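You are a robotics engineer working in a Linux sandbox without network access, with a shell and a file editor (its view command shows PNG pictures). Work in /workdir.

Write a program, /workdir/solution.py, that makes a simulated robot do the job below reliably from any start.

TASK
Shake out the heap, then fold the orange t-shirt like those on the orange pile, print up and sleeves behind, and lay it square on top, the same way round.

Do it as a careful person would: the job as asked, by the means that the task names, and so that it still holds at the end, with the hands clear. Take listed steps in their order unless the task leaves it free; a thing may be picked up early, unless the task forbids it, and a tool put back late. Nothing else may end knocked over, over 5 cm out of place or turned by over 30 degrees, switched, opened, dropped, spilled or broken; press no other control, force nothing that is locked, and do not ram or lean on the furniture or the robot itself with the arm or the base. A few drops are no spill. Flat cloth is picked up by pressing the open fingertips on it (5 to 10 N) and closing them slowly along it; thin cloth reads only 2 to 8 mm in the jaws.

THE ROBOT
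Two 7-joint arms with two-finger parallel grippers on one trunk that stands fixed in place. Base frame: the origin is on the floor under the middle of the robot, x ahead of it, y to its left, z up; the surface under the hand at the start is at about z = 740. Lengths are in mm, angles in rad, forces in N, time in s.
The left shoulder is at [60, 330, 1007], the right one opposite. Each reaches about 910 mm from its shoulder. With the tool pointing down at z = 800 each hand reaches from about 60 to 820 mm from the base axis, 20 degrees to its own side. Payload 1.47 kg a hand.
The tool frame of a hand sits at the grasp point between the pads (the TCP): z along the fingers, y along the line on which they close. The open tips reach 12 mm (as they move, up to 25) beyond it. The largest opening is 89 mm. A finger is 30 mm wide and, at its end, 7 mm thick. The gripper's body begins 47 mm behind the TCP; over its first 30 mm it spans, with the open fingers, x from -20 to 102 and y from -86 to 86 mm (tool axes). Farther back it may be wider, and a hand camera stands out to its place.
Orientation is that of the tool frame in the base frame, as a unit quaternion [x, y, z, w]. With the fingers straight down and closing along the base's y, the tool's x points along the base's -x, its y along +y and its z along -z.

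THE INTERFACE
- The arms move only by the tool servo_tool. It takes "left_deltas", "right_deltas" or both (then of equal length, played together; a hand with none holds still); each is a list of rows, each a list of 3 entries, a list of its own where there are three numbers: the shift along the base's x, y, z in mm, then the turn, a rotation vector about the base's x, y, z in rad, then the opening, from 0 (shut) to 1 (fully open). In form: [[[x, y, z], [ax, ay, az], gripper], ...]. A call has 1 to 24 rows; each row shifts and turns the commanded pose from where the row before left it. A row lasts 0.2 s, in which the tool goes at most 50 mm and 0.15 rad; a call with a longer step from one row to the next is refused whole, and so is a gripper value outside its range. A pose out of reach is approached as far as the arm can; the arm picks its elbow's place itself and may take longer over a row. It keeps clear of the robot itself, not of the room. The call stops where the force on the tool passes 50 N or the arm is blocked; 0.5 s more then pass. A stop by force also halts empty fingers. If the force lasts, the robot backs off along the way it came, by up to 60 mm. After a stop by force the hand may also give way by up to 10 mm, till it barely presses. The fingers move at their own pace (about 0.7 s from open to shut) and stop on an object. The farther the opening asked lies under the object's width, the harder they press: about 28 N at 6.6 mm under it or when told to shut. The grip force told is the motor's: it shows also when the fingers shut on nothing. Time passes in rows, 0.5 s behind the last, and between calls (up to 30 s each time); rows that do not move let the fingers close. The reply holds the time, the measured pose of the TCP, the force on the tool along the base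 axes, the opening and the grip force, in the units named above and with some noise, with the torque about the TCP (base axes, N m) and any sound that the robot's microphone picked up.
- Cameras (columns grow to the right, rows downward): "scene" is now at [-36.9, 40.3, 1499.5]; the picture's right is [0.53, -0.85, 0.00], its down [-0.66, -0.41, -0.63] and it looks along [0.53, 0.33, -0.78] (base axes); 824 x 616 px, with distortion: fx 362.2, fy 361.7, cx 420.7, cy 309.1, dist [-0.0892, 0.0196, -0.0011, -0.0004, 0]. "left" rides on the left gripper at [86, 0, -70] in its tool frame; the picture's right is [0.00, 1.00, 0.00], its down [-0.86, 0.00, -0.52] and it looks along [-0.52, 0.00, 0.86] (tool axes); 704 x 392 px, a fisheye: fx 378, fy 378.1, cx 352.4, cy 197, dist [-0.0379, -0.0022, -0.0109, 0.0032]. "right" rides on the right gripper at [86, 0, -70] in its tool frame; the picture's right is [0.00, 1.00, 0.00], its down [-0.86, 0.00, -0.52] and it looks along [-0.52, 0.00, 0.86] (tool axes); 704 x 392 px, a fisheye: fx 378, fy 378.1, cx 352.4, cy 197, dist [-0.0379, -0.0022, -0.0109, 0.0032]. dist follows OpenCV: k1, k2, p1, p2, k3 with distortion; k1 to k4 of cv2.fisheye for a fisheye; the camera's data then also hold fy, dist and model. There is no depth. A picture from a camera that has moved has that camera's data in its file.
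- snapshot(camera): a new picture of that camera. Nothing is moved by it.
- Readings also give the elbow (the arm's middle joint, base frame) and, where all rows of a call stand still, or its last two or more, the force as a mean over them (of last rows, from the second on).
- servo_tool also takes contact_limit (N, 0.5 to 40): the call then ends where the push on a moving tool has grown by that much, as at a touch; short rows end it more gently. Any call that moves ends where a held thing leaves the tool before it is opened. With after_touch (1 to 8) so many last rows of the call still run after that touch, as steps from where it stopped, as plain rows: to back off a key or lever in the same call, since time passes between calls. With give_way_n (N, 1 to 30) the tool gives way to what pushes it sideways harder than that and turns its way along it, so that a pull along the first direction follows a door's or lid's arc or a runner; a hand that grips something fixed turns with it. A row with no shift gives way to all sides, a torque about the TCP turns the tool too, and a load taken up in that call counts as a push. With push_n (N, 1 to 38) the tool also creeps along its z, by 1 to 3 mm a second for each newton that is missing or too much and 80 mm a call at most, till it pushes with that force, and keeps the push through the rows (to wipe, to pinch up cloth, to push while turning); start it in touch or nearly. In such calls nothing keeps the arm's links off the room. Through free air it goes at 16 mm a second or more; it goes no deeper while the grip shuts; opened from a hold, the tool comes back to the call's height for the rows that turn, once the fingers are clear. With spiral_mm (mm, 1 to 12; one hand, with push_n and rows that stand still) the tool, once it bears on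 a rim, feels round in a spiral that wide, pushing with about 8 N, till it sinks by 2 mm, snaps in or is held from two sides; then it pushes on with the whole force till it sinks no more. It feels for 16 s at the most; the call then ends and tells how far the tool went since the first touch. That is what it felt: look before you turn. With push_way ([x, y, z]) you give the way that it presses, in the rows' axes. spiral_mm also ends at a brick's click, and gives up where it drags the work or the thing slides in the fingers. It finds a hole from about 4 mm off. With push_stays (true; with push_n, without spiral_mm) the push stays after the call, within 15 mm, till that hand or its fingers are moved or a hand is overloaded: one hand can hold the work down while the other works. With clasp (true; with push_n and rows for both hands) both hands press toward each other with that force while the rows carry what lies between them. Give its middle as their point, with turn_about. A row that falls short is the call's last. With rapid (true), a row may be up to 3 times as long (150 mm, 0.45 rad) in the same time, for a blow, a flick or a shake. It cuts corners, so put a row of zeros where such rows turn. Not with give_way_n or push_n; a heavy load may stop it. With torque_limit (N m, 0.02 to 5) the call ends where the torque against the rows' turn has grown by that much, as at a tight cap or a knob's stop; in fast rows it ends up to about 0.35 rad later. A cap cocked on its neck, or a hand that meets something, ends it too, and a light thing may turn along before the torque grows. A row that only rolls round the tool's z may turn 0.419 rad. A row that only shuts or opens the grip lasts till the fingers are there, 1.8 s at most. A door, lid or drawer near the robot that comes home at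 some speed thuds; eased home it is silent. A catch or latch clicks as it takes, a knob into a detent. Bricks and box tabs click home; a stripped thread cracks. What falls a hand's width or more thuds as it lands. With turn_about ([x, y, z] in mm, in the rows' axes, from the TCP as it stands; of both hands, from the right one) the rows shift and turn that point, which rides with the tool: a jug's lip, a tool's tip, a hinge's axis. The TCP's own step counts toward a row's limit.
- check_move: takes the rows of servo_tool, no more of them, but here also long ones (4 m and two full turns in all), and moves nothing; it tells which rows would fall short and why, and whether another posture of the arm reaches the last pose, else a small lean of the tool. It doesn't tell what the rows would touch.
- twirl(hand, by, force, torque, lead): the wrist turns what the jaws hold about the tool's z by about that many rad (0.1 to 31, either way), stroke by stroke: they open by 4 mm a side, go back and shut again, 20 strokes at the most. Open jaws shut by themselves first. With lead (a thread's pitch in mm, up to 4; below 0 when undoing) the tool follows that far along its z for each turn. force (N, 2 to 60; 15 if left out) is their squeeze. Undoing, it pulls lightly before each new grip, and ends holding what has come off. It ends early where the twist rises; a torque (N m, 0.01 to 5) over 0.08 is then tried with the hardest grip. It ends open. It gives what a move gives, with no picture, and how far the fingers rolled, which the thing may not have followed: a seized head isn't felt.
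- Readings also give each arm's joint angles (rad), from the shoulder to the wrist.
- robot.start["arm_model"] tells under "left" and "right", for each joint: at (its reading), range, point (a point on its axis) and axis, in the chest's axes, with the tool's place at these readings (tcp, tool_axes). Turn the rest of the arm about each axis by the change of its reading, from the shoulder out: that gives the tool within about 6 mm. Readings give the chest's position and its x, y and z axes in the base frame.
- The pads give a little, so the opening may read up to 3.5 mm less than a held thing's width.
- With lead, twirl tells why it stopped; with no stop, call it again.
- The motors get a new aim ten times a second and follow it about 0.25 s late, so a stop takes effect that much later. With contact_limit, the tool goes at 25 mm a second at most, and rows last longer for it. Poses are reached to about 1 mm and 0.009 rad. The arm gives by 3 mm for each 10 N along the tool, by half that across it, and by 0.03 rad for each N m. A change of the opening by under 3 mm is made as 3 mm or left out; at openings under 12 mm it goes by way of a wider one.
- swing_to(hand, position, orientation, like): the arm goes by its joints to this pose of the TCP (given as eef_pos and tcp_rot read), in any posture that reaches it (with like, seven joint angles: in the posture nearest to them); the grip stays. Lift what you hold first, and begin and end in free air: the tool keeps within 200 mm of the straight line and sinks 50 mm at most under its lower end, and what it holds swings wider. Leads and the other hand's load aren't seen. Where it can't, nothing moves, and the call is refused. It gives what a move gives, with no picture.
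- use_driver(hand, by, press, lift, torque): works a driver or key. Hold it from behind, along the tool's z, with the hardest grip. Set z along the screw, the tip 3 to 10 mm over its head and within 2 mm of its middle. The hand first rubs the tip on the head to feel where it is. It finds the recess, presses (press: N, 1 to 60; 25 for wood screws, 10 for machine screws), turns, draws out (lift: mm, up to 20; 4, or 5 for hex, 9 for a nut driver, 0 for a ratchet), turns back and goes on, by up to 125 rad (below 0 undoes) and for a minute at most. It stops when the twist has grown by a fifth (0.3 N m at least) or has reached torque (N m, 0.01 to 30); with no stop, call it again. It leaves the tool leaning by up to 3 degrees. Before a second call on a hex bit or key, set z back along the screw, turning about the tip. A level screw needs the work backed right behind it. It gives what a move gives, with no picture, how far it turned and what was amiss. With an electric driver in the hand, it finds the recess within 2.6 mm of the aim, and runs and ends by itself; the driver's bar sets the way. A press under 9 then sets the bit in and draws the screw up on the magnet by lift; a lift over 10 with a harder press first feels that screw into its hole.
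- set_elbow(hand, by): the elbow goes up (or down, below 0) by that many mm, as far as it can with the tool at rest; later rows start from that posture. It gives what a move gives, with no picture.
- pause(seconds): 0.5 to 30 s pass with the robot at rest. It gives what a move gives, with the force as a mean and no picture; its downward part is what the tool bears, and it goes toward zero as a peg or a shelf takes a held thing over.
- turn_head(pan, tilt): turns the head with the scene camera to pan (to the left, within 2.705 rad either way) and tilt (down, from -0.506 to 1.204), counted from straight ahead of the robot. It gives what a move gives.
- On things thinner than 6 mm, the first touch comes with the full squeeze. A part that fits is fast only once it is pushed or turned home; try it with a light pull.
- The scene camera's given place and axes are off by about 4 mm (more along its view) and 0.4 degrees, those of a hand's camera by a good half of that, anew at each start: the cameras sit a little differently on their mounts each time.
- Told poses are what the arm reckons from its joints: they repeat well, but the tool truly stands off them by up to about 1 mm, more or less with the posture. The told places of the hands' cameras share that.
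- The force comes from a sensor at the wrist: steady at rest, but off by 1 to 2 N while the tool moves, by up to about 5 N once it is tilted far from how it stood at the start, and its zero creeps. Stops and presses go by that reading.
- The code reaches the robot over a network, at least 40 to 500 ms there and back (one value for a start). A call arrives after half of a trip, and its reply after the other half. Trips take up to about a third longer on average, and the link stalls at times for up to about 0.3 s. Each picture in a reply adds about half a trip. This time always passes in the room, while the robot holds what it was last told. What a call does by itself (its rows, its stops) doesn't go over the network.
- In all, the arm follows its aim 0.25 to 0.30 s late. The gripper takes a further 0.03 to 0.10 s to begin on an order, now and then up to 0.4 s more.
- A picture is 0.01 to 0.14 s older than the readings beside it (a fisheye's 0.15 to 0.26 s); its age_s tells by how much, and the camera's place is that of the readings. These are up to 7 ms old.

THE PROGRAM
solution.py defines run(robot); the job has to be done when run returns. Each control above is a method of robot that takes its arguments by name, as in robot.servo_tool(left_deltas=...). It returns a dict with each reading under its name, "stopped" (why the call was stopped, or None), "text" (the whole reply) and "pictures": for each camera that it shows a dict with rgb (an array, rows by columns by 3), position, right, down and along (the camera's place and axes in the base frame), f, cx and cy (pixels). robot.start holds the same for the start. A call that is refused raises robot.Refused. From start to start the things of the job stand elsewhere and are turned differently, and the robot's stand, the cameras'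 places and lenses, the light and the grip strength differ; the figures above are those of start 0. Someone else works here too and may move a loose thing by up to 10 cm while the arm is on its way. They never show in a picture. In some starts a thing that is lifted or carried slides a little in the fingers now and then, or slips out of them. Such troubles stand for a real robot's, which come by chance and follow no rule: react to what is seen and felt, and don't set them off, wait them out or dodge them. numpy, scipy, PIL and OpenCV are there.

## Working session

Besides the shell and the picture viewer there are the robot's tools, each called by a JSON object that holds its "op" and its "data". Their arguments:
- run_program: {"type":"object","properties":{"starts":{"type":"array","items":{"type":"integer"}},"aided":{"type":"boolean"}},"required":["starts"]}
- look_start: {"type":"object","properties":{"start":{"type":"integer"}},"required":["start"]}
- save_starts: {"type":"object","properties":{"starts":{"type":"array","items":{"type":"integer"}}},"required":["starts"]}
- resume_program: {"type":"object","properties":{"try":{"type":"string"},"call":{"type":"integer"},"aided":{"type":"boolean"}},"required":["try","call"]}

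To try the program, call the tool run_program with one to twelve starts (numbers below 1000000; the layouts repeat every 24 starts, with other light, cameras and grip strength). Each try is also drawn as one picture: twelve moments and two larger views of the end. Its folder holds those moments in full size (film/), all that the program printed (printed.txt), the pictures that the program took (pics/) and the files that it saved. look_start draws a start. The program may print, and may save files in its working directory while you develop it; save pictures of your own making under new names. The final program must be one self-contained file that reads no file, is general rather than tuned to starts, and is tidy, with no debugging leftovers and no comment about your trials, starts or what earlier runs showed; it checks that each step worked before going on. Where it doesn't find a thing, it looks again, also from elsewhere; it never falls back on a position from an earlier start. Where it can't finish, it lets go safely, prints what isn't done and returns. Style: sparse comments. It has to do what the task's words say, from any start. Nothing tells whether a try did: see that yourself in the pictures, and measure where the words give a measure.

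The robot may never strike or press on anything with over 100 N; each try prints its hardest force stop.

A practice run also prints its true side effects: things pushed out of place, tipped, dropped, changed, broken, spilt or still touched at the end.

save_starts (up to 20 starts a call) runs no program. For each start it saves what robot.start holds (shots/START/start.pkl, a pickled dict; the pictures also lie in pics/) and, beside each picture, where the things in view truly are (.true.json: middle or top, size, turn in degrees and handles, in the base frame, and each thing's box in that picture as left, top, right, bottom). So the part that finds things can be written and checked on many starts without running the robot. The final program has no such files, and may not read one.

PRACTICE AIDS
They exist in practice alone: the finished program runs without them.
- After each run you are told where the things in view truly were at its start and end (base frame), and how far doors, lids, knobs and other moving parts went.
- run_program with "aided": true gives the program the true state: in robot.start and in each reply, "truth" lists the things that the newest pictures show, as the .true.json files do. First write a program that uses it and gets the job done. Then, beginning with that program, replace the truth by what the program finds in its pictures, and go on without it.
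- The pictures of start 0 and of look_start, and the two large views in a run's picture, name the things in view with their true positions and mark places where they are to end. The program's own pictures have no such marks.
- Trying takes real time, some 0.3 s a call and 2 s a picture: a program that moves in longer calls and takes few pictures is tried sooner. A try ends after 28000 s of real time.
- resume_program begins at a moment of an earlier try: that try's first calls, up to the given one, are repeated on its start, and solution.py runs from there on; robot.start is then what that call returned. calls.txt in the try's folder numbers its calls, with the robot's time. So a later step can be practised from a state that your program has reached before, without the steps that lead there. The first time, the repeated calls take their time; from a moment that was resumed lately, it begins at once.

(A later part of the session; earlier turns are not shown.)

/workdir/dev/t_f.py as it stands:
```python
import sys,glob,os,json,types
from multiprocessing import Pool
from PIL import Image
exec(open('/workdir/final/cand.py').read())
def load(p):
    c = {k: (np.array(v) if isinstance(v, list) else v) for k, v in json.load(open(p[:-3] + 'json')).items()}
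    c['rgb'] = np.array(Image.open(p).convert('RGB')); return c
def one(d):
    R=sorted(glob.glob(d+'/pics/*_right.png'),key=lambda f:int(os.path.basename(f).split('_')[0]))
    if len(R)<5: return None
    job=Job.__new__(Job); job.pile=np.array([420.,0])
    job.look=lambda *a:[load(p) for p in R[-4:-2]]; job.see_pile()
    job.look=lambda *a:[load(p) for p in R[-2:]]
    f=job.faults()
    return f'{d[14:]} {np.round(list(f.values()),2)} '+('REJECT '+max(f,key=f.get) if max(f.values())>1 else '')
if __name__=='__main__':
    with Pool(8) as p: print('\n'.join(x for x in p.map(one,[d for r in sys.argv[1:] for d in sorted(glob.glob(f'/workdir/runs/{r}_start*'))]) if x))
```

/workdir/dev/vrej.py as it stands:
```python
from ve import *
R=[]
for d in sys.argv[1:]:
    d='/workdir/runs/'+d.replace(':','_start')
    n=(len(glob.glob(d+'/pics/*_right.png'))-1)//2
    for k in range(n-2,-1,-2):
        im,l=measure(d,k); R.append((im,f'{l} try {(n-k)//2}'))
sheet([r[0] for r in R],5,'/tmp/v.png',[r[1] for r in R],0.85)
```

View /tmp/v.png

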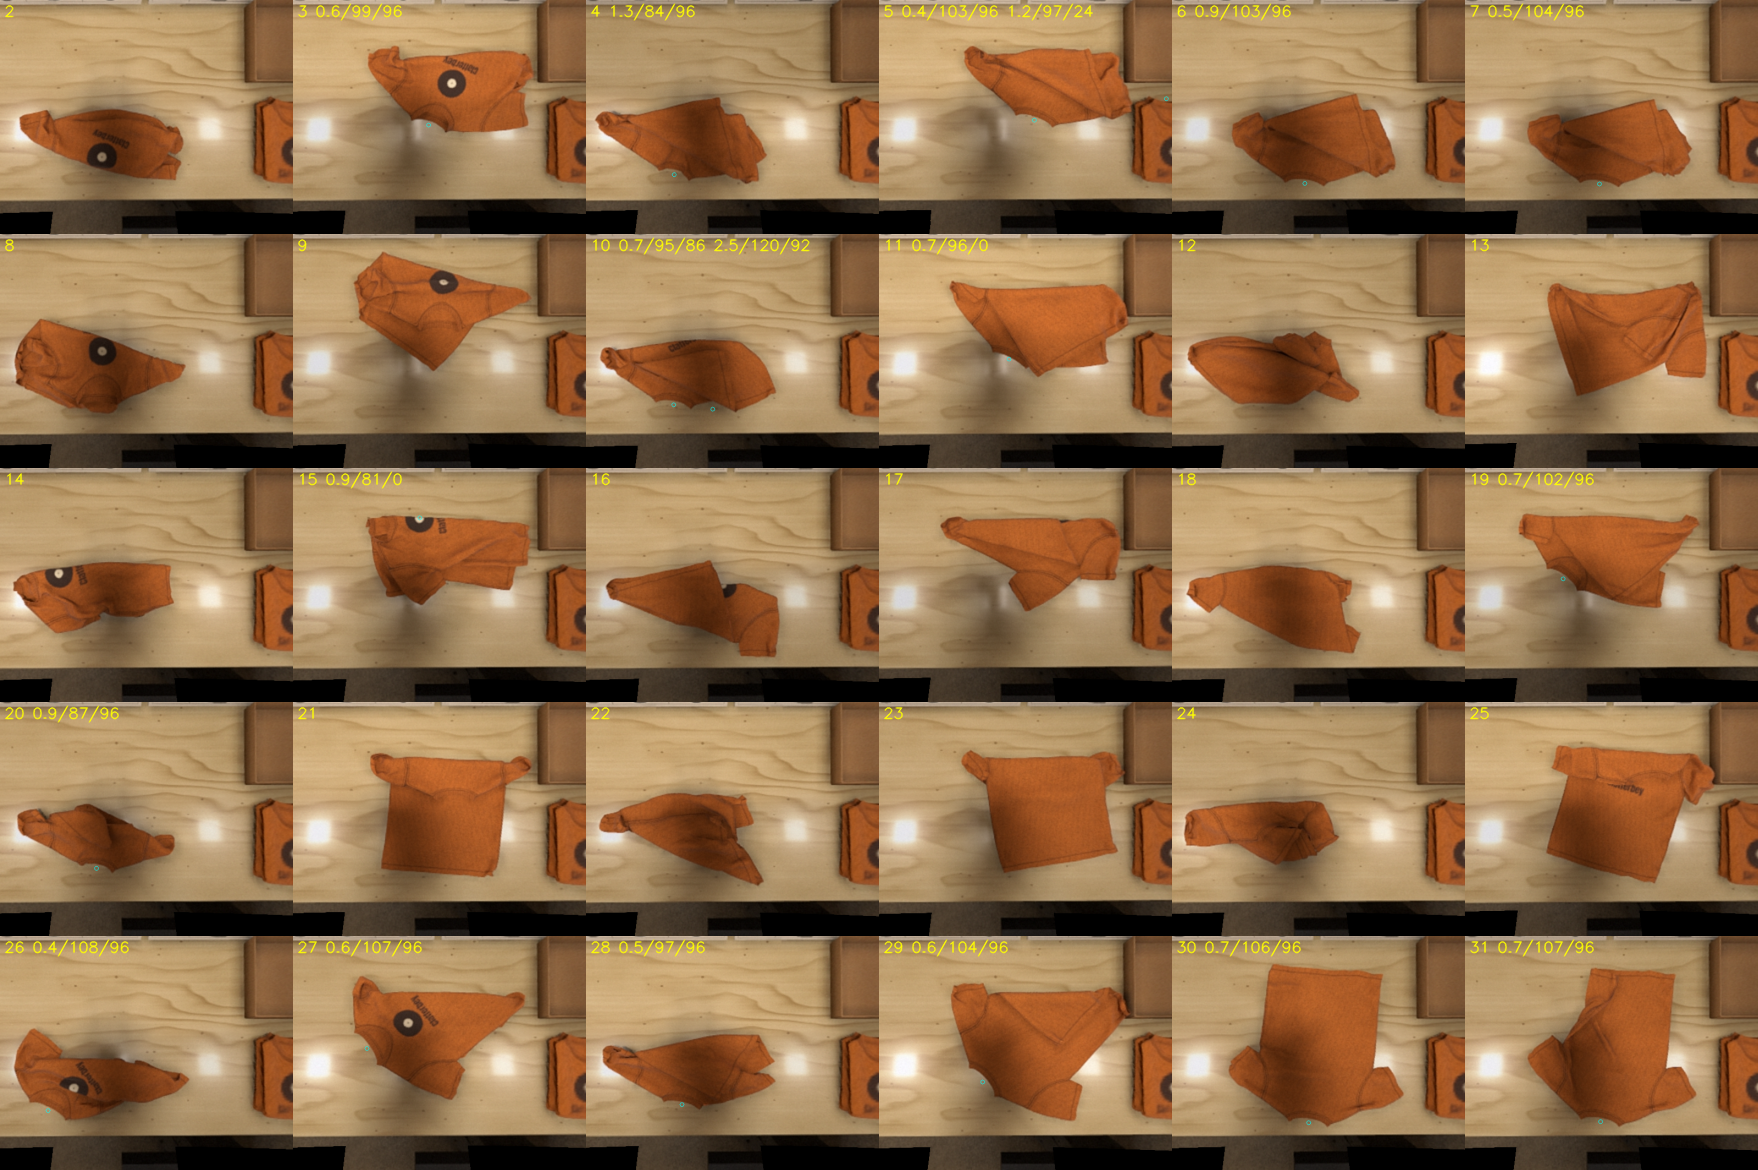

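{"op": "run_program", "data": {"starts": [400,401,402,403,404,405,406,407,408,409,410,411]}}

```text
start 400: the program ran to its end; ended at 264 s after 134 calls; force stops 0; side effects: none; picture: runs/034_start400/film.png
truly, at the start (base frame, mm): orange t-shirt middle [491.0, 426.0, 772.0], its own corners (two of the hem, then the upper outer ends) [[488.0, 488.0, 742.0], [488.0, 439.0, 741.0], [395.0, 394.0, 741.0], [562.0, 474.0, 741.0]], the middle of its top edge [470.0, 338.0, 744.0], 20% lying open; folded orange t-shirt middle [399.0, -14.0, 771.0], turned -83.0 degrees; folded orange t-shirt middle [410.0, -4.0, 750.0], turned -86.0 degrees; card tray middle [665.0, 5.0, 762.0], turned -90.0 degrees; earplug case middle [430.0, -245.0, 749.0], turned -2.0 degrees
truly, at the end (base frame, mm): orange t-shirt middle [398.0, -8.0, 793.0], its own corners (two of the hem, then the upper outer ends) [[446.0, 16.0, 791.0], [463.0, -19.0, 789.0], [451.0, 46.0, 792.0], [449.0, -43.0, 796.0]], the middle of its top edge [517.0, -12.0, 772.0], 29% lying open; folded orange t-shirt middle [399.0, -14.0, 771.0], turned -83.0 degrees; folded orange t-shirt middle [410.0, -4.0, 750.0], turned -86.0 degrees
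truly, parts that move: blue box inner wall turns from 90 (shut) to 0 (open) degrees: -0 at the start, -0 to -0 on the way, -0 at the end; blue box wall top turns from 90 (shut) to 0 (open) degrees: -0 at the start, -0 to -0 on the way, -0 at the end; blue box front wall turns from 90 (shut) to 0 (open) degrees: -0 at the start, -0 to -0 on the way, -0 at the end; blue box right front ear turns from 90 (shut) to 0 (open) degrees: -0 at the start, -0 to -0 on the way, -0 at the end
Done: the shirt lies folded on its pile

start 401: the program ran to its end; ended at 219 s after 109 calls; force stops 0; side effects: none; picture: runs/034_start401/film.png
truly, at the start (base frame, mm): orange t-shirt middle [569.0, 334.0, 772.0], its own corners (two of the hem, then the upper outer ends) [[572.0, 272.0, 742.0], [572.0, 321.0, 741.0], [665.0, 366.0, 741.0], [498.0, 286.0, 741.0]], the middle of its top edge [590.0, 422.0, 744.0], 20% lying open; folded orange t-shirt middle [507.0, -112.0, 771.0], turned -91.0 degrees; folded orange t-shirt middle [517.0, -110.0, 750.0], turned -93.0 degrees
truly, at the end (base frame, mm): orange t-shirt middle [499.0, -110.0, 793.0], its own corners (two of the hem, then the upper outer ends) [[565.0, -92.0, 789.0], [574.0, -119.0, 790.0], [550.0, -77.0, 791.0], [549.0, -141.0, 795.0]], the middle of its top edge [616.0, -128.0, 783.0], 29% lying open; folded orange t-shirt middle [507.0, -112.0, 771.0], turned -91.0 degrees; folded orange t-shirt middle [517.0, -110.0, 750.0], turned -93.0 degrees
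truly, parts that move: blue box inner wall turns from 90 (shut) to 0 (open) degrees: -0 at the start, -0 to -0 on the way, -0 at the end; blue box wall top turns from 90 (shut) to 0 (open) degrees: -0 at the start, -0 to -0 on the way, -0 at the end; blue box front wall turns from 90 (shut) to 0 (open) degrees: -0 at the start, -0 to -0 on the way, -0 at the end; blue box left front ear turns from 90 (shut) to 0 (open) degrees: -0 at the start, -0 to -0 on the way, -0 at the end; blue box right front ear turns from 90 (shut) to 0 (open) degrees: -0 at the start, -0 to -0 on the way, -0 at the end
Done: the shirt lies folded on its pile

start 402: the program ran to its end; ended at 741 s after 382 calls; force stops 0; side effects: none; picture: runs/034_start402/film.png
truly, at the start (base frame, mm): orange t-shirt middle [469.0, 384.0, 772.0], its own corners (two of the hem, then the upper outer ends) [[472.0, 322.0, 742.0], [471.0, 371.0, 741.0], [565.0, 416.0, 741.0], [398.0, 337.0, 741.0]], the middle of its top edge [490.0, 473.0, 744.0], 20% lying open; folded orange t-shirt middle [403.0, -64.0, 771.0], turned -86.0 degrees; folded orange t-shirt middle [415.0, -57.0, 750.0], turned -88.0 degrees
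truly, at the end (base frame, mm): orange t-shirt middle [396.0, -67.0, 794.0], its own corners (two of the hem, then the upper outer ends) [[469.0, -37.0, 792.0], [464.0, -61.0, 792.0], [454.0, -61.0, 791.0], [451.0, -98.0, 796.0]], the middle of its top edge [502.0, -57.0, 786.0], 28% lying open; folded orange t-shirt middle [403.0, -64.0, 771.0], turned -86.0 degrees; folded orange t-shirt middle [415.0, -57.0, 750.0], turned -88.0 degrees
truly, parts that move: blue box inner wall turns from 90 (shut) to 0 (open) degrees: -0 at the start, -0 to -0 on the way, -0 at the end; blue box wall top turns from 90 (shut) to 0 (open) degrees: -0 at the start, -0 to -0 on the way, -0 at the end; blue box front wall turns from 90 (shut) to 0 (open) degrees: -0 at the start, -0 to -0 on the way, -0 at the end; blue box right front ear turns from 90 (shut) to 0 (open) degrees: -0 at the start, -0 to -0 on the way, -0 at the end; blue box left front ear turns from 90 (shut) to 0 (open) degrees: -0 at the start, -0 to -0 on the way, -0 at the end; blue box left side turns from 90 (shut) to 0 (open) degrees: 0 at the start, 0 to 0 on the way, 0 at the end; blue box left back ear turns from 90 (shut) to 0 (open) degrees: 0 at the start, 0 to 0 on the way, 0 at the end; blue box right side turns from 90 (shut) to 0 (open) degrees: 0 at the start, 0 to 0 on the way, 0 at the end
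Looking again, as the sides are not folded straight
Folding again, as the shirt stands out at an end
Done: the shirt lies folded on its pile

start 403: the program ran to its end; ended at 216 s after 113 calls; force stops 0; side effects: none; picture: runs/034_start403/film.png
truly, at the start (base frame, mm): orange t-shirt middle [469.0, 434.0, 772.0], its own corners (two of the hem, then the upper outer ends) [[472.0, 372.0, 742.0], [472.0, 421.0, 741.0], [565.0, 466.0, 741.0], [398.0, 386.0, 741.0]], the middle of its top edge [490.0, 522.0, 744.0], 20% lying open; folded orange t-shirt middle [396.0, 113.0, 771.0], turned -96.0 degrees; folded orange t-shirt middle [406.0, 111.0, 750.0], turned -98.0 degrees; card tray middle [665.0, 5.0, 762.0], turned -90.0 degrees; earplug case middle [430.0, -245.0, 749.0], turned -2.0 degrees
truly, at the end (base frame, mm): orange t-shirt middle [388.0, 115.0, 792.0], its own corners (two of the hem, then the upper outer ends) [[462.0, 127.0, 796.0], [452.0, 26.0, 790.0], [420.0, 137.0, 790.0], [434.0, 66.0, 795.0]], the middle of its top edge [498.0, 111.0, 783.0], 30% lying open; folded orange t-shirt middle [396.0, 113.0, 771.0], turned -96.0 degrees; folded orange t-shirt middle [406.0, 111.0, 750.0], turned -98.0 degrees
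truly, parts that move: blue box inner wall turns from 90 (shut) to 0 (open) degrees: -0 at the start, -0 to -0 on the way, -0 at the end; blue box wall top turns from 90 (shut) to 0 (open) degrees: -0 at the start, -0 to -0 on the way, -0 at the end
Done: the shirt lies folded on its pile

start 404: the program ran to its end; ended at 305 s after 134 calls; force stops 0; side effects: none; picture: runs/034_start404/film.png
truly, at the start (base frame, mm): orange t-shirt middle [441.0, 376.0, 772.0], its own corners (two of the hem, then the upper outer ends) [[438.0, 438.0, 742.0], [438.0, 389.0, 741.0], [345.0, 344.0, 741.0], [512.0, 424.0, 741.0]], the middle of its top edge [420.0, 288.0, 744.0], 20% lying open; folded orange t-shirt middle [354.0, 38.0, 771.0], turned -80.0 degrees; folded orange t-shirt middle [365.0, 50.0, 750.0], turned -82.0 degrees; card tray middle [615.0, -45.0, 762.0], turned -90.0 degrees; preamp leaflet middle [824.0, 130.0, 873.0], turned -90.0 degrees
truly, at the end (base frame, mm): orange t-shirt middle [343.0, 45.0, 793.0], its own corners (two of the hem, then the upper outer ends) [[409.0, 73.0, 795.0], [405.0, 59.0, 792.0], [380.0, -36.0, 789.0], [401.0, 16.0, 803.0]], the middle of its top edge [458.0, 57.0, 783.0], 29% lying open; folded orange t-shirt middle [355.0, 38.0, 771.0], turned -80.0 degrees; folded orange t-shirt middle [365.0, 50.0, 750.0], turned -82.0 degrees
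Done: the shirt lies folded on its pile

start 405: the program ran to its end; ended at 542 s after 272 calls; force stops 0; side effects: none; picture: runs/034_start405/film.png
truly, at the start (base frame, mm): orange t-shirt middle [569.0, 334.0, 772.0], its own corners (two of the hem, then the upper outer ends) [[572.0, 272.0, 742.0], [572.0, 321.0, 741.0], [665.0, 366.0, 741.0], [498.0, 286.0, 741.0]], the middle of its top edge [590.0, 422.0, 744.0], 20% lying open; folded orange t-shirt middle [486.0, -35.0, 771.0], turned -93.0 degrees; folded orange t-shirt middle [496.0, -35.0, 750.0], turned -96.0 degrees
truly, at the end (base frame, mm): orange t-shirt middle [470.0, -34.0, 793.0], its own corners (two of the hem, then the upper outer ends) [[546.0, -20.0, 789.0], [533.0, -46.0, 792.0], [528.0, 17.0, 791.0], [513.0, -75.0, 794.0]], the middle of its top edge [584.0, -24.0, 783.0], 27% lying open; folded orange t-shirt middle [486.0, -35.0, 771.0], turned -93.0 degrees; folded orange t-shirt middle [496.0, -35.0, 750.0], turned -96.0 degrees
truly, parts that move: blue box inner wall turns from 90 (shut) to 0 (open) degrees: -0 at the start, -0 to -0 on the way, -0 at the end; blue box wall top turns from 90 (shut) to 0 (open) degrees: -0 at the start, -0 to -0 on the way, -0 at the end; blue box front wall turns from 90 (shut) to 0 (open) degrees: -0 at the start, -0 to -0 on the way, -0 at the end; blue box left front ear turns from 90 (shut) to 0 (open) degrees: -0 at the start, -0 to -0 on the way, -0 at the end; blue box right front ear turns from 90 (shut) to 0 (open) degrees: -0 at the start, -0 to -0 on the way, -0 at the end; blue box left side turns from 90 (shut) to 0 (open) degrees: 0 at the start, 0 to 0 on the way, 0 at the end; blue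 box right side turns from 90 (shut) to 0 (open) degrees: 0 at the start, 0 to 0 on the way, 0 at the end
Folding again, as the shirt is not square
Done: the shirt lies folded on its pile

start 406: the program ran to its end; ended at 683 s after 298 calls; force stops 0; side effects: none; picture: runs/034_start406/film.png
truly, at the start (base frame, mm): orange t-shirt middle [491.0, 426.0, 772.0], its own corners (two of the hem, then the upper outer ends) [[488.0, 488.0, 742.0], [488.0, 439.0, 741.0], [395.0, 394.0, 741.0], [562.0, 474.0, 741.0]], the middle of its top edge [470.0, 338.0, 744.0], 20% lying open; folded orange t-shirt middle [383.0, 68.0, 771.0], turned -85.0 degrees; folded orange t-shirt middle [395.0, 76.0, 750.0], turned -88.0 degrees
truly, at the end (base frame, mm): orange t-shirt middle [382.0, 60.0, 792.0], its own corners (two of the hem, then the upper outer ends) [[441.0, 65.0, 791.0], [438.0, 47.0, 790.0], [434.0, 101.0, 791.0], [444.0, 28.0, 796.0]], the middle of its top edge [505.0, 77.0, 776.0], 30% lying open; folded orange t-shirt middle [386.0, 70.0, 771.0], turned -85.0 degrees; folded orange t-shirt middle [398.0, 78.0, 750.0], turned -87.0 degrees
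truly, parts that move: blue box inner wall turns from 90 (shut) to 0 (open) degrees: -0 at the start, -0 to -0 on the way, -0 at the end; blue box wall top turns from 90 (shut) to 0 (open) degrees: -0 at the start, -0 to -0 on the way, -0 at the end
Done: the shirt lies folded on its pile

start 407: the program ran to its end; ended at 773 s after 401 calls; force stops 0; side effects: none; picture: runs/034_start407/film.png
truly, at the start (base frame, mm): orange t-shirt middle [491.0, 426.0, 772.0], its own corners (two of the hem, then the upper outer ends) [[488.0, 488.0, 742.0], [488.0, 439.0, 741.0], [395.0, 394.0, 741.0], [562.0, 474.0, 741.0]], the middle of its top edge [470.0, 338.0, 744.0], 20% lying open; folded orange t-shirt middle [405.0, 9.0, 771.0], turned -92.0 degrees; folded orange t-shirt middle [415.0, 11.0, 750.0], turned -94.0 degrees; card tray middle [665.0, 5.0, 762.0], turned -90.0 degrees; earplug case middle [430.0, -245.0, 749.0], turned -2.0 degrees
truly, at the end (base frame, mm): orange t-shirt middle [396.0, 5.0, 793.0], its own corners (two of the hem, then the upper outer ends) [[458.0, 32.0, 790.0], [467.0, -21.0, 788.0], [450.0, 43.0, 792.0], [449.0, -28.0, 795.0]], the middle of its top edge [513.0, -11.0, 783.0], 30% lying open; folded orange t-shirt middle [405.0, 9.0, 771.0], turned -92.0 degrees; folded orange t-shirt middle [415.0, 11.0, 750.0], turned -94.0 degrees
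truly, parts that move: blue box inner wall turns from 90 (shut) to 0 (open) degrees: -0 at the start, -0 to -0 on the way, -0 at the end; blue box wall top turns from 90 (shut) to 0 (open) degrees: -0 at the start, -0 to -0 on the way, -0 at the end; blue box left front ear turns from 90 (shut) to 0 (open) degrees: -0 at the start, -0 to -0 on the way, -0 at the end; blue box front wall turns from 90 (shut) to 0 (open) degrees: -0 at the start, -0 to -0 on the way, -0 at the end; blue box left side turns from 90 (shut) to 0 (open) degrees: 0 at the start, 0 to 0 on the way, 0 at the end; blue box right front ear turns from 90 (shut) to 0 (open) degrees: -0 at the start, -0 to -0 on the way, -0 at the end; blue box left back ear turns from 90 (shut) to 0 (open) degrees: 0 at the start, 0 to 0 on the way, 0 at the end; blue box right side turns from 90 (shut) to 0 (open) degrees: 0 at the start, 0 to 0 on the way, 0 at the end
Folding again, as the shirt stands out at a side
Looking again, as a hand cannot get down to the cloth
Looking again, as a hand cannot get down to the cloth
Looking again, as a hand cannot get down to the cloth
Done: the shirt lies folded on its pile

start 408: the program ran to its end; ended at 262 s after 130 calls; force stops 0; side effects: none; picture: runs/034_start408/film.png
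truly, at the start (base frame, mm): orange t-shirt middle [441.0, 376.0, 772.0], its own corners (two of the hem, then the upper outer ends) [[438.0, 438.0, 742.0], [438.0, 389.0, 741.0], [345.0, 344.0, 741.0], [512.0, 424.0, 741.0]], the middle of its top edge [420.0, 288.0, 744.0], 20% lying open; folded orange t-shirt middle [353.0, 34.0, 771.0], turned -83.0 degrees; folded orange t-shirt middle [365.0, 43.0, 750.0], turned -85.0 degrees; card tray middle [615.0, -45.0, 762.0], turned -90.0 degrees; preamp leaflet middle [824.0, 130.0, 873.0], turned -90.0 degrees; earplug case middle [380.0, -295.0, 749.0], turned -2.0 degrees
truly, at the end (base frame, mm): orange t-shirt middle [351.0, 32.0, 794.0], its own corners (two of the hem, then the upper outer ends) [[423.0, 52.0, 791.0], [428.0, 26.0, 791.0], [401.0, 63.0, 791.0], [409.0, 4.0, 796.0]], the middle of its top edge [462.0, 58.0, 783.0], 27% lying open; folded orange t-shirt middle [353.0, 34.0, 771.0], turned -83.0 degrees; folded orange t-shirt middle [365.0, 43.0, 750.0], turned -85.0 degrees
Done: the shirt lies folded on its pile

start 409: the program ran to its end; ended at 605 s after 275 calls; force stops 0; side effects: none; picture: runs/034_start409/film.png
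truly, at the start (base frame, mm): orange t-shirt middle [419.0, 384.0, 772.0], its own corners (two of the hem, then the upper outer ends) [[422.0, 322.0, 742.0], [421.0, 371.0, 741.0], [515.0, 416.0, 741.0], [348.0, 337.0, 741.0]], the middle of its top edge [440.0, 473.0, 744.0], 20% lying open; folded orange t-shirt middle [356.0, 15.0, 771.0], turned -94.0 degrees; folded orange t-shirt middle [366.0, 14.0, 750.0], turned -97.0 degrees; card tray middle [615.0, -45.0, 762.0], turned -90.0 degrees
truly, at the end (base frame, mm): orange t-shirt middle [362.0, 19.0, 792.0], its own corners (two of the hem, then the upper outer ends) [[427.0, 28.0, 791.0], [427.0, 4.0, 791.0], [400.0, 48.0, 790.0], [425.0, -22.0, 796.0]], the middle of its top edge [475.0, 15.0, 769.0], 29% lying open; folded orange t-shirt middle [356.0, 15.0, 771.0], turned -94.0 degrees; folded orange t-shirt middle [366.0, 14.0, 750.0], turned -97.0 degrees
truly, parts that move: blue box inner wall turns from 90 (shut) to 0 (open) degrees: -0 at the start, -0 to -0 on the way, -0 at the end; blue box left front ear turns from 90 (shut) to 0 (open) degrees: -0 at the start, -0 to -0 on the way, -0 at the end; blue box wall top turns from 90 (shut) to 0 (open) degrees: -0 at the start, -0 to -0 on the way, -0 at the end; blue box front wall turns from 90 (shut) to 0 (open) degrees: -0 at the start, -0 to -0 on the way, -0 at the end; blue box left side turns from 90 (shut) to 0 (open) degrees: 0 at the start, 0 to 0 on the way, 0 at the end
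Folding again, as the shirt is not smooth
Looking again, as a hand cannot get down to the cloth
Not done: the shirt is not square

start 410: the program ran to its end; ended at 591 s after 272 calls; force stops 0; side effects: none; picture: runs/034_start410/film.png
truly, at the start (base frame, mm): orange t-shirt middle [469.0, 434.0, 772.0], its own corners (two of the hem, then the upper outer ends) [[472.0, 372.0, 742.0], [471.0, 421.0, 741.0], [565.0, 466.0, 741.0], [398.0, 387.0, 741.0]], the middle of its top edge [490.0, 523.0, 744.0], 20% lying open; folded orange t-shirt middle [387.0, 42.0, 771.0], turned -87.0 degrees; folded orange t-shirt middle [398.0, 47.0, 750.0], turned -90.0 degrees; card tray middle [660.0, 10.0, 762.0], turned -88.0 degrees; earplug case middle [430.0, -245.0, 749.0], turned -2.0 degrees
truly, at the end (base frame, mm): orange t-shirt middle [382.0, 43.0, 793.0], its own corners (two of the hem, then the upper outer ends) [[450.0, 76.0, 794.0], [457.0, 32.0, 788.0], [430.0, 90.0, 790.0], [430.0, 5.0, 795.0]], the middle of its top edge [483.0, 25.0, 783.0], 28% lying open; folded orange t-shirt middle [387.0, 42.0, 771.0], turned -88.0 degrees; folded orange t-shirt middle [398.0, 47.0, 750.0], turned -90.0 degrees
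truly, parts that move: blue box inner wall turns from 90 (shut) to 0 (open) degrees: -0 at the start, -0 to -0 on the way, -0 at the end; blue box wall top turns from 90 (shut) to 0 (open) degrees: -0 at the start, -0 to -0 on the way, -0 at the end; blue box left front ear turns from 90 (shut) to 0 (open) degrees: -0 at the start, -0 to -0 on the way, -0 at the end; blue box front wall turns from 90 (shut) to 0 (open) degrees: -0 at the start, -0 to -0 on the way, -0 at the end; blue box left side turns from 90 (shut) to 0 (open) degrees: 0 at the start, 0 to 0 on the way, 0 at the end; blue box right front ear turns from 90 (shut) to 0 (open) degrees: -0 at the start, -0 to -0 on the way, -0 at the end
Folding again, as the shirt does not show its collar in the middle
Looking again, as stopped in row 7 (right hand): the held thing left the tool; the commanded pose is now the measured one
Done: the shirt lies folded on its pile

start 411: the program ran to its end; ended at 220 s after 113 calls; force stops 0; side effects: none; picture: runs/034_start411/film.png
truly, at the start (base frame, mm): orange t-shirt middle [569.0, 334.0, 772.0], its own corners (two of the hem, then the upper outer ends) [[572.0, 272.0, 742.0], [572.0, 321.0, 741.0], [665.0, 366.0, 741.0], [498.0, 286.0, 741.0]], the middle of its top edge [590.0, 422.0, 744.0], 20% lying open; folded orange t-shirt middle [512.0, -80.0, 771.0], turned -88.0 degrees; folded orange t-shirt middle [522.0, -76.0, 750.0], turned -91.0 degrees
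truly, at the end (base frame, mm): orange t-shirt middle [503.0, -84.0, 793.0], its own corners (two of the hem, then the upper outer ends) [[581.0, -66.0, 792.0], [581.0, -100.0, 789.0], [557.0, -37.0, 791.0], [551.0, -124.0, 795.0]], the middle of its top edge [607.0, -84.0, 783.0], 27% lying open; folded orange t-shirt middle [512.0, -80.0, 771.0], turned -88.0 degrees; folded orange t-shirt middle [522.0, -76.0, 750.0], turned -91.0 degrees
truly, parts that move: blue box inner wall turns from 90 (shut) to 0 (open) degrees: -0 at the start, -0 to -0 on the way, -0 at the end; blue box wall top turns from 90 (shut) to 0 (open) degrees: -0 at the start, -0 to -0 on the way, -0 at the end
Done: the shirt lies folded on its pile
```

```bash
cp /workdir/solution.py /workdir/final/solution_034.py; cd /workdir/dev; python3 ve.py 034; python3 t_f.py 034
```

```text
400 u -91.0 92.0 v -109.0 126.0 size [177. 235.] turn 2.1 fill 0.95 disc [2. 6.] round 0.94 wr 0.024 seam 0.077
401 u -91.0 92.0 v -123.0 116.0 size [181. 240.] turn 2.2 fill 0.92 disc [  2. -12.] round 0.96 wr 0.022 seam 0.072
402 u -92.0 99.0 v -114.0 118.0 size [189. 228.] turn -3.0 fill 0.91 disc [  4. -17.] round 0.94 wr 0.034 seam 0.075
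403 u -101.0 98.0 v -110.0 122.0 size [201. 230.] turn 1.3 fill 0.91 disc [14. -6.] round 0.91 wr 0.027 seam 0.079
404 u -91.0 106.0 v -114.0 120.0 size [192. 237.] turn 1.5 fill 0.9 disc [ 15. -10.] round 0.93 wr 0.031 seam 0.084
405 u -89.0 96.0 v -123.0 110.0 size [183. 231.] turn -3.5 fill 0.91 disc [  3. -21.] round 0.95 wr 0.025 seam 0.068
406 u -101.0 90.0 v -111.0 129.0 size [188. 240.] turn -1.4 fill 0.93 disc [1. 3.] round 0.92 wr 0.027 seam 0.077
407 u -101.0 88.0 v -117.0 123.0 size [189. 240.] turn -0.0 fill 0.93 disc [-7. -4.] round 0.97 wr 0.026 seam 0.071
408 u -91.0 99.0 v -106.0 124.0 size [187. 230.] turn -7.2 fill 0.88 disc [-1. -4.] round 0.96 wr 0.033 seam 0.071
409 u -85.0 104.0 v -103.0 125.0 size [188. 225.] turn -2.7 fill 0.92 disc [12. 13.] round 0.94 wr 0.024 seam 0.072
410 u -88.0 95.0 v -112.0 120.0 size [183. 232.] turn -0.3 fill 0.94 disc [-3. -3.] round 0.93 wr 0.024 seam 0.081
411 u -96.0 94.0 v -115.0 113.0 size [189. 228.] turn -1.9 fill 0.91 disc [ -0. -15.] round 0.94 wr 0.025 seam 0.075
034_start400 [0.16 0.87 0.77 0.43 0.54 0.54] 
034_start401 [0.18 0.53 0.59 0.18 0.61 0.6 ] 
034_start402 [0.23 0.33 0.67 0.57 0.54 0.62] 
034_start403 [0.85 0.29 0.8  0.61 0.6  0.64] 
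034_start404 [0.8  0.53 0.75 0.68 0.51 0.6 ] 
034_start405 [0.09 0.82 0.97 0.64 0.64 0.9 ] 
034_start406 [0.77 1.   0.5  0.18 0.5  0.62] 
034_start407 [0.7  0.74 0.57 0.63 0.58 0.58] 
034_start408 [0.52 0.6  0.98 0.15 0.47 0.62] 
034_start409 [0.69 0.85 1.06 0.78 0.57 0.53] REJECT is not square
034_start410 [0.06 0.34 0.59 0.58 0.55 0.6 ] 
034_start411 [0.4  0.41 0.7  0.54 0.54 0.52] 
```

View /tmp/v.png

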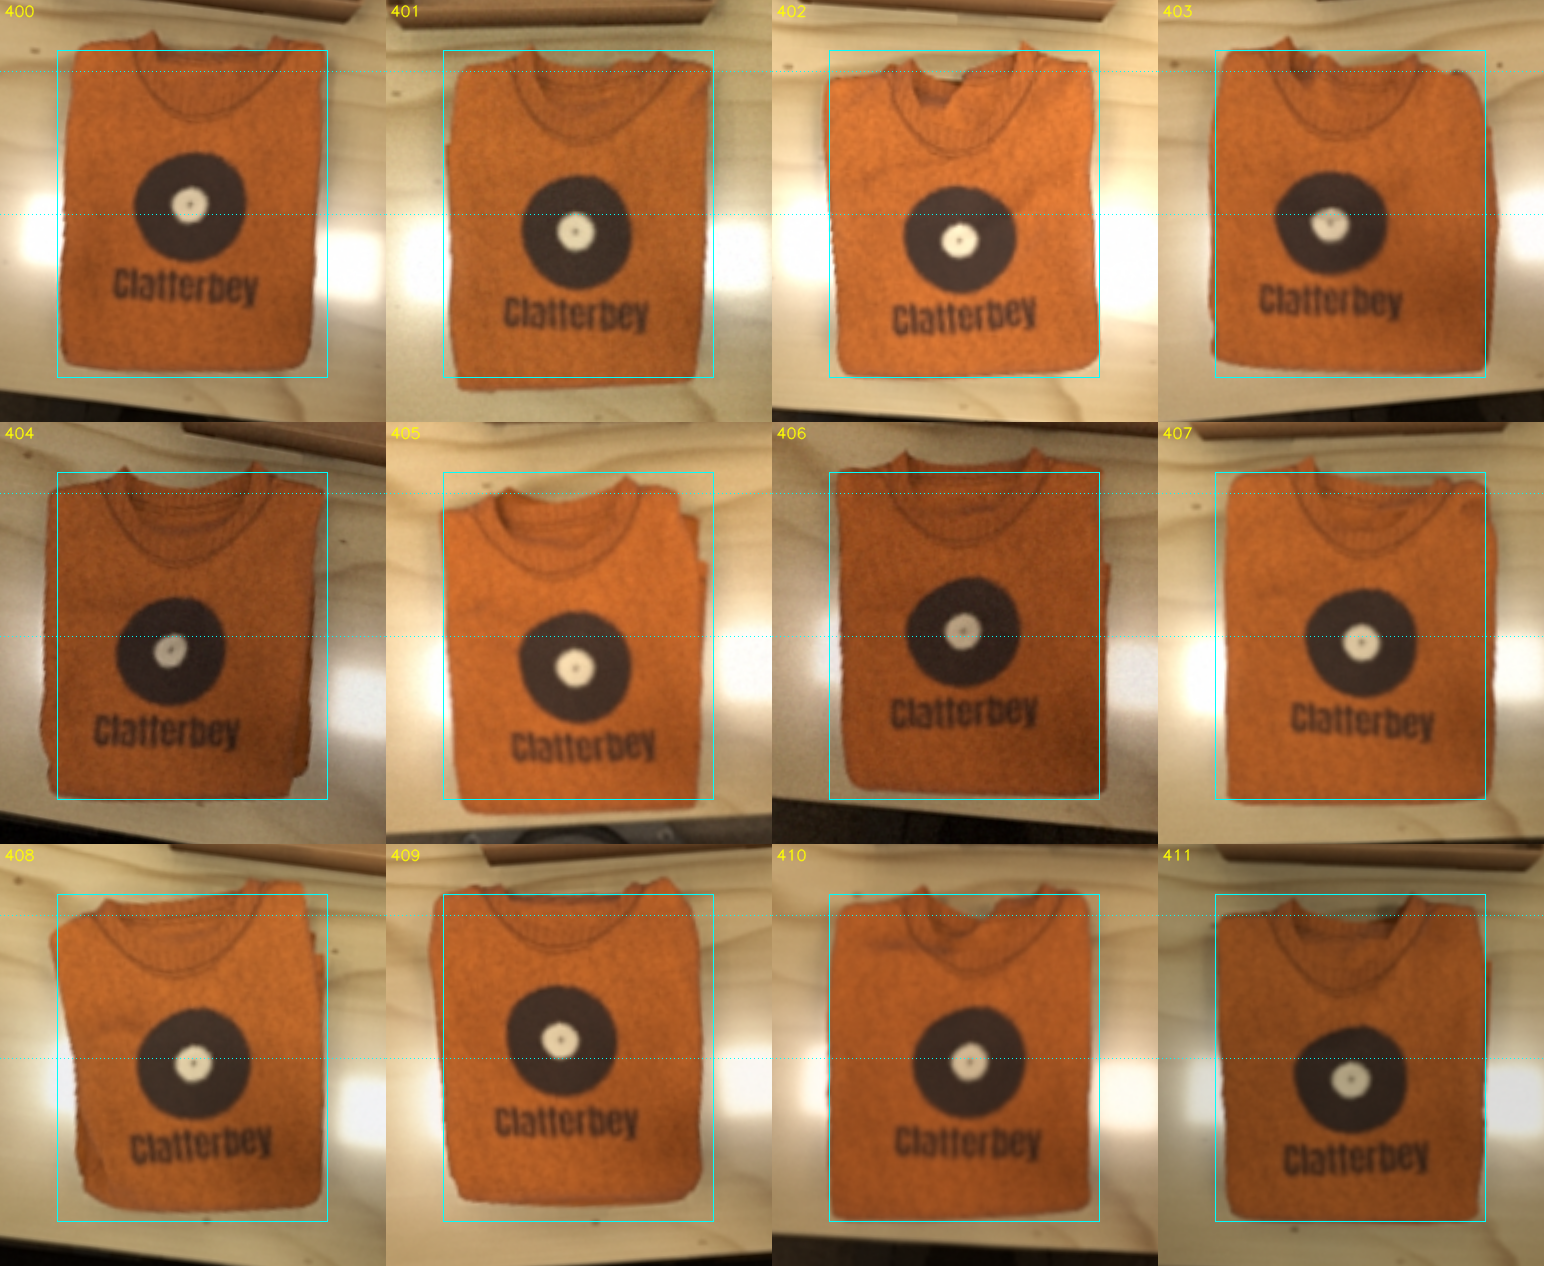

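```bash
cd /workdir/runs/034_start410; grep -n -i -B6 -A6 "left the tool" calls.txt | cut -c1-200 | head -40; wc -l calls.txt; head -3 calls.txt | cut -c1-200; ls pics | tr '\n' ' '; cd /workdir/dev; python3 vrej.py 034:402 034:405 034:407 034:409 034:410 2>&1 | tail -12; grep -il "thud" /workdir/runs/034_start*/*.txt
```

```text
272 calls.txt
1 2.7 s servo_tool
2 2.9 s snapshot
3 4.3 s servo_tool
000_left.json 000_left.png 000_right.json 000_right.png 000_scene.json 000_scene.png 002_left.json 002_left.png 004_left.json 004_left.png 017_left.json 017_left.png 019_left.json 019_left.png 031_left.json 031_left.png 033_left.json 033_left.png 044_left.json 044_left.png 047_left.json 047_left.png 059_left.json 059_left.png 061_left.json 061_left.png 071_left.json 071_left.png 073_left.json 073_left.png 082_left.json 082_left.png 084_left.json 084_left.png 093_left.json 093_left.png 095_left.json 095_left.png 103_left.json 103_left.png 106_left.json 106_left.png 108_right.json 108_right.png 110_right.json 110_right.png 135_right.json 135_right.png 138_right.json 138_right.png 150_left.json 150_left.png 152_left.json 152_left.png 162_left.json 162_left.png 164_left.json 164_left.png 175_left.json 175_left.png 177_left.json 177_left.png 191_left.json 191_left.png 193_left.json 193_left.png 203_left.json 203_left.png 205_left.json 205_left.png 214_left.json 214_left.png 216_left.json 216_left.png 226_left.json 226_left.png 228_left.json 228_left.png 237_left.json 237_left.png 239_left.json 239_left.png 248_left.json 248_left.png 250_left.json 250_left.png 258_left.json 258_left.png 260_left.json 260_left.png 268_left.json 268_left.png 270_left.json 270_left.png 277_left.json 277_left.png 279_left.json 279_left.png 287_left.json 287_left.png 289_left.json 289_left.png 291_right.json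 291_right.png 293_right.json 293_right.png 315_right.json 315_right.png 318_right.json 318_right.png 402 u -84.0 99.0 v -106.0 172.0 size [182. 279.] turn 1.0 fill 0.84 disc [ 6. 52.] round 0.83 wr 0.084 seam 0.030
402 u -92.0 99.0 v -114.0 118.0 size [189. 228.] turn -3.0 fill 0.91 disc [  4. -17.] round 0.94 wr 0.034 seam 0.075
405 u -94.0 103.0 v -119.0 101.0 size [197. 219.] turn 0.9 fill 0.87 disc [  8. -28.] round 0.87 wr 0.036 seam 0.062
405 u -89.0 96.0 v -123.0 110.0 size [183. 231.] turn -3.5 fill 0.91 disc [  3. -21.] round 0.95 wr 0.025 seam 0.068
407 u -84.0 114.0 v -112.0 125.0 size [196. 236.] turn 1.4 fill 0.95 disc [15. 13.] round 0.99 wr 0.025 seam 0.058
407 u -101.0 88.0 v -117.0 123.0 size [189. 240.] turn -0.0 fill 0.93 disc [-7. -4.] round 0.97 wr 0.026 seam 0.071
409 u -101.0 94.0 v -102.0 127.0 size [193. 226.] turn -4.0 fill 0.86 disc [ 5. 17.] round 0.92 wr 0.050 seam 0.092
409 u -85.0 104.0 v -103.0 125.0 size [188. 225.] turn -2.7 fill 0.92 disc [12. 13.] round 0.94 wr 0.024 seam 0.072
410 u -103.0 97.0 v -110.0 124.0 size [200. 232.] turn -2.1 fill 0.87 disc [-2.  4.] round 0.94 wr 0.039 seam 0.032
410 u -88.0 95.0 v -112.0 120.0 size [183. 232.] turn -0.3 fill 0.94 disc [-3. -3.] round 0.93 wr 0.024 seam 0.081
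```

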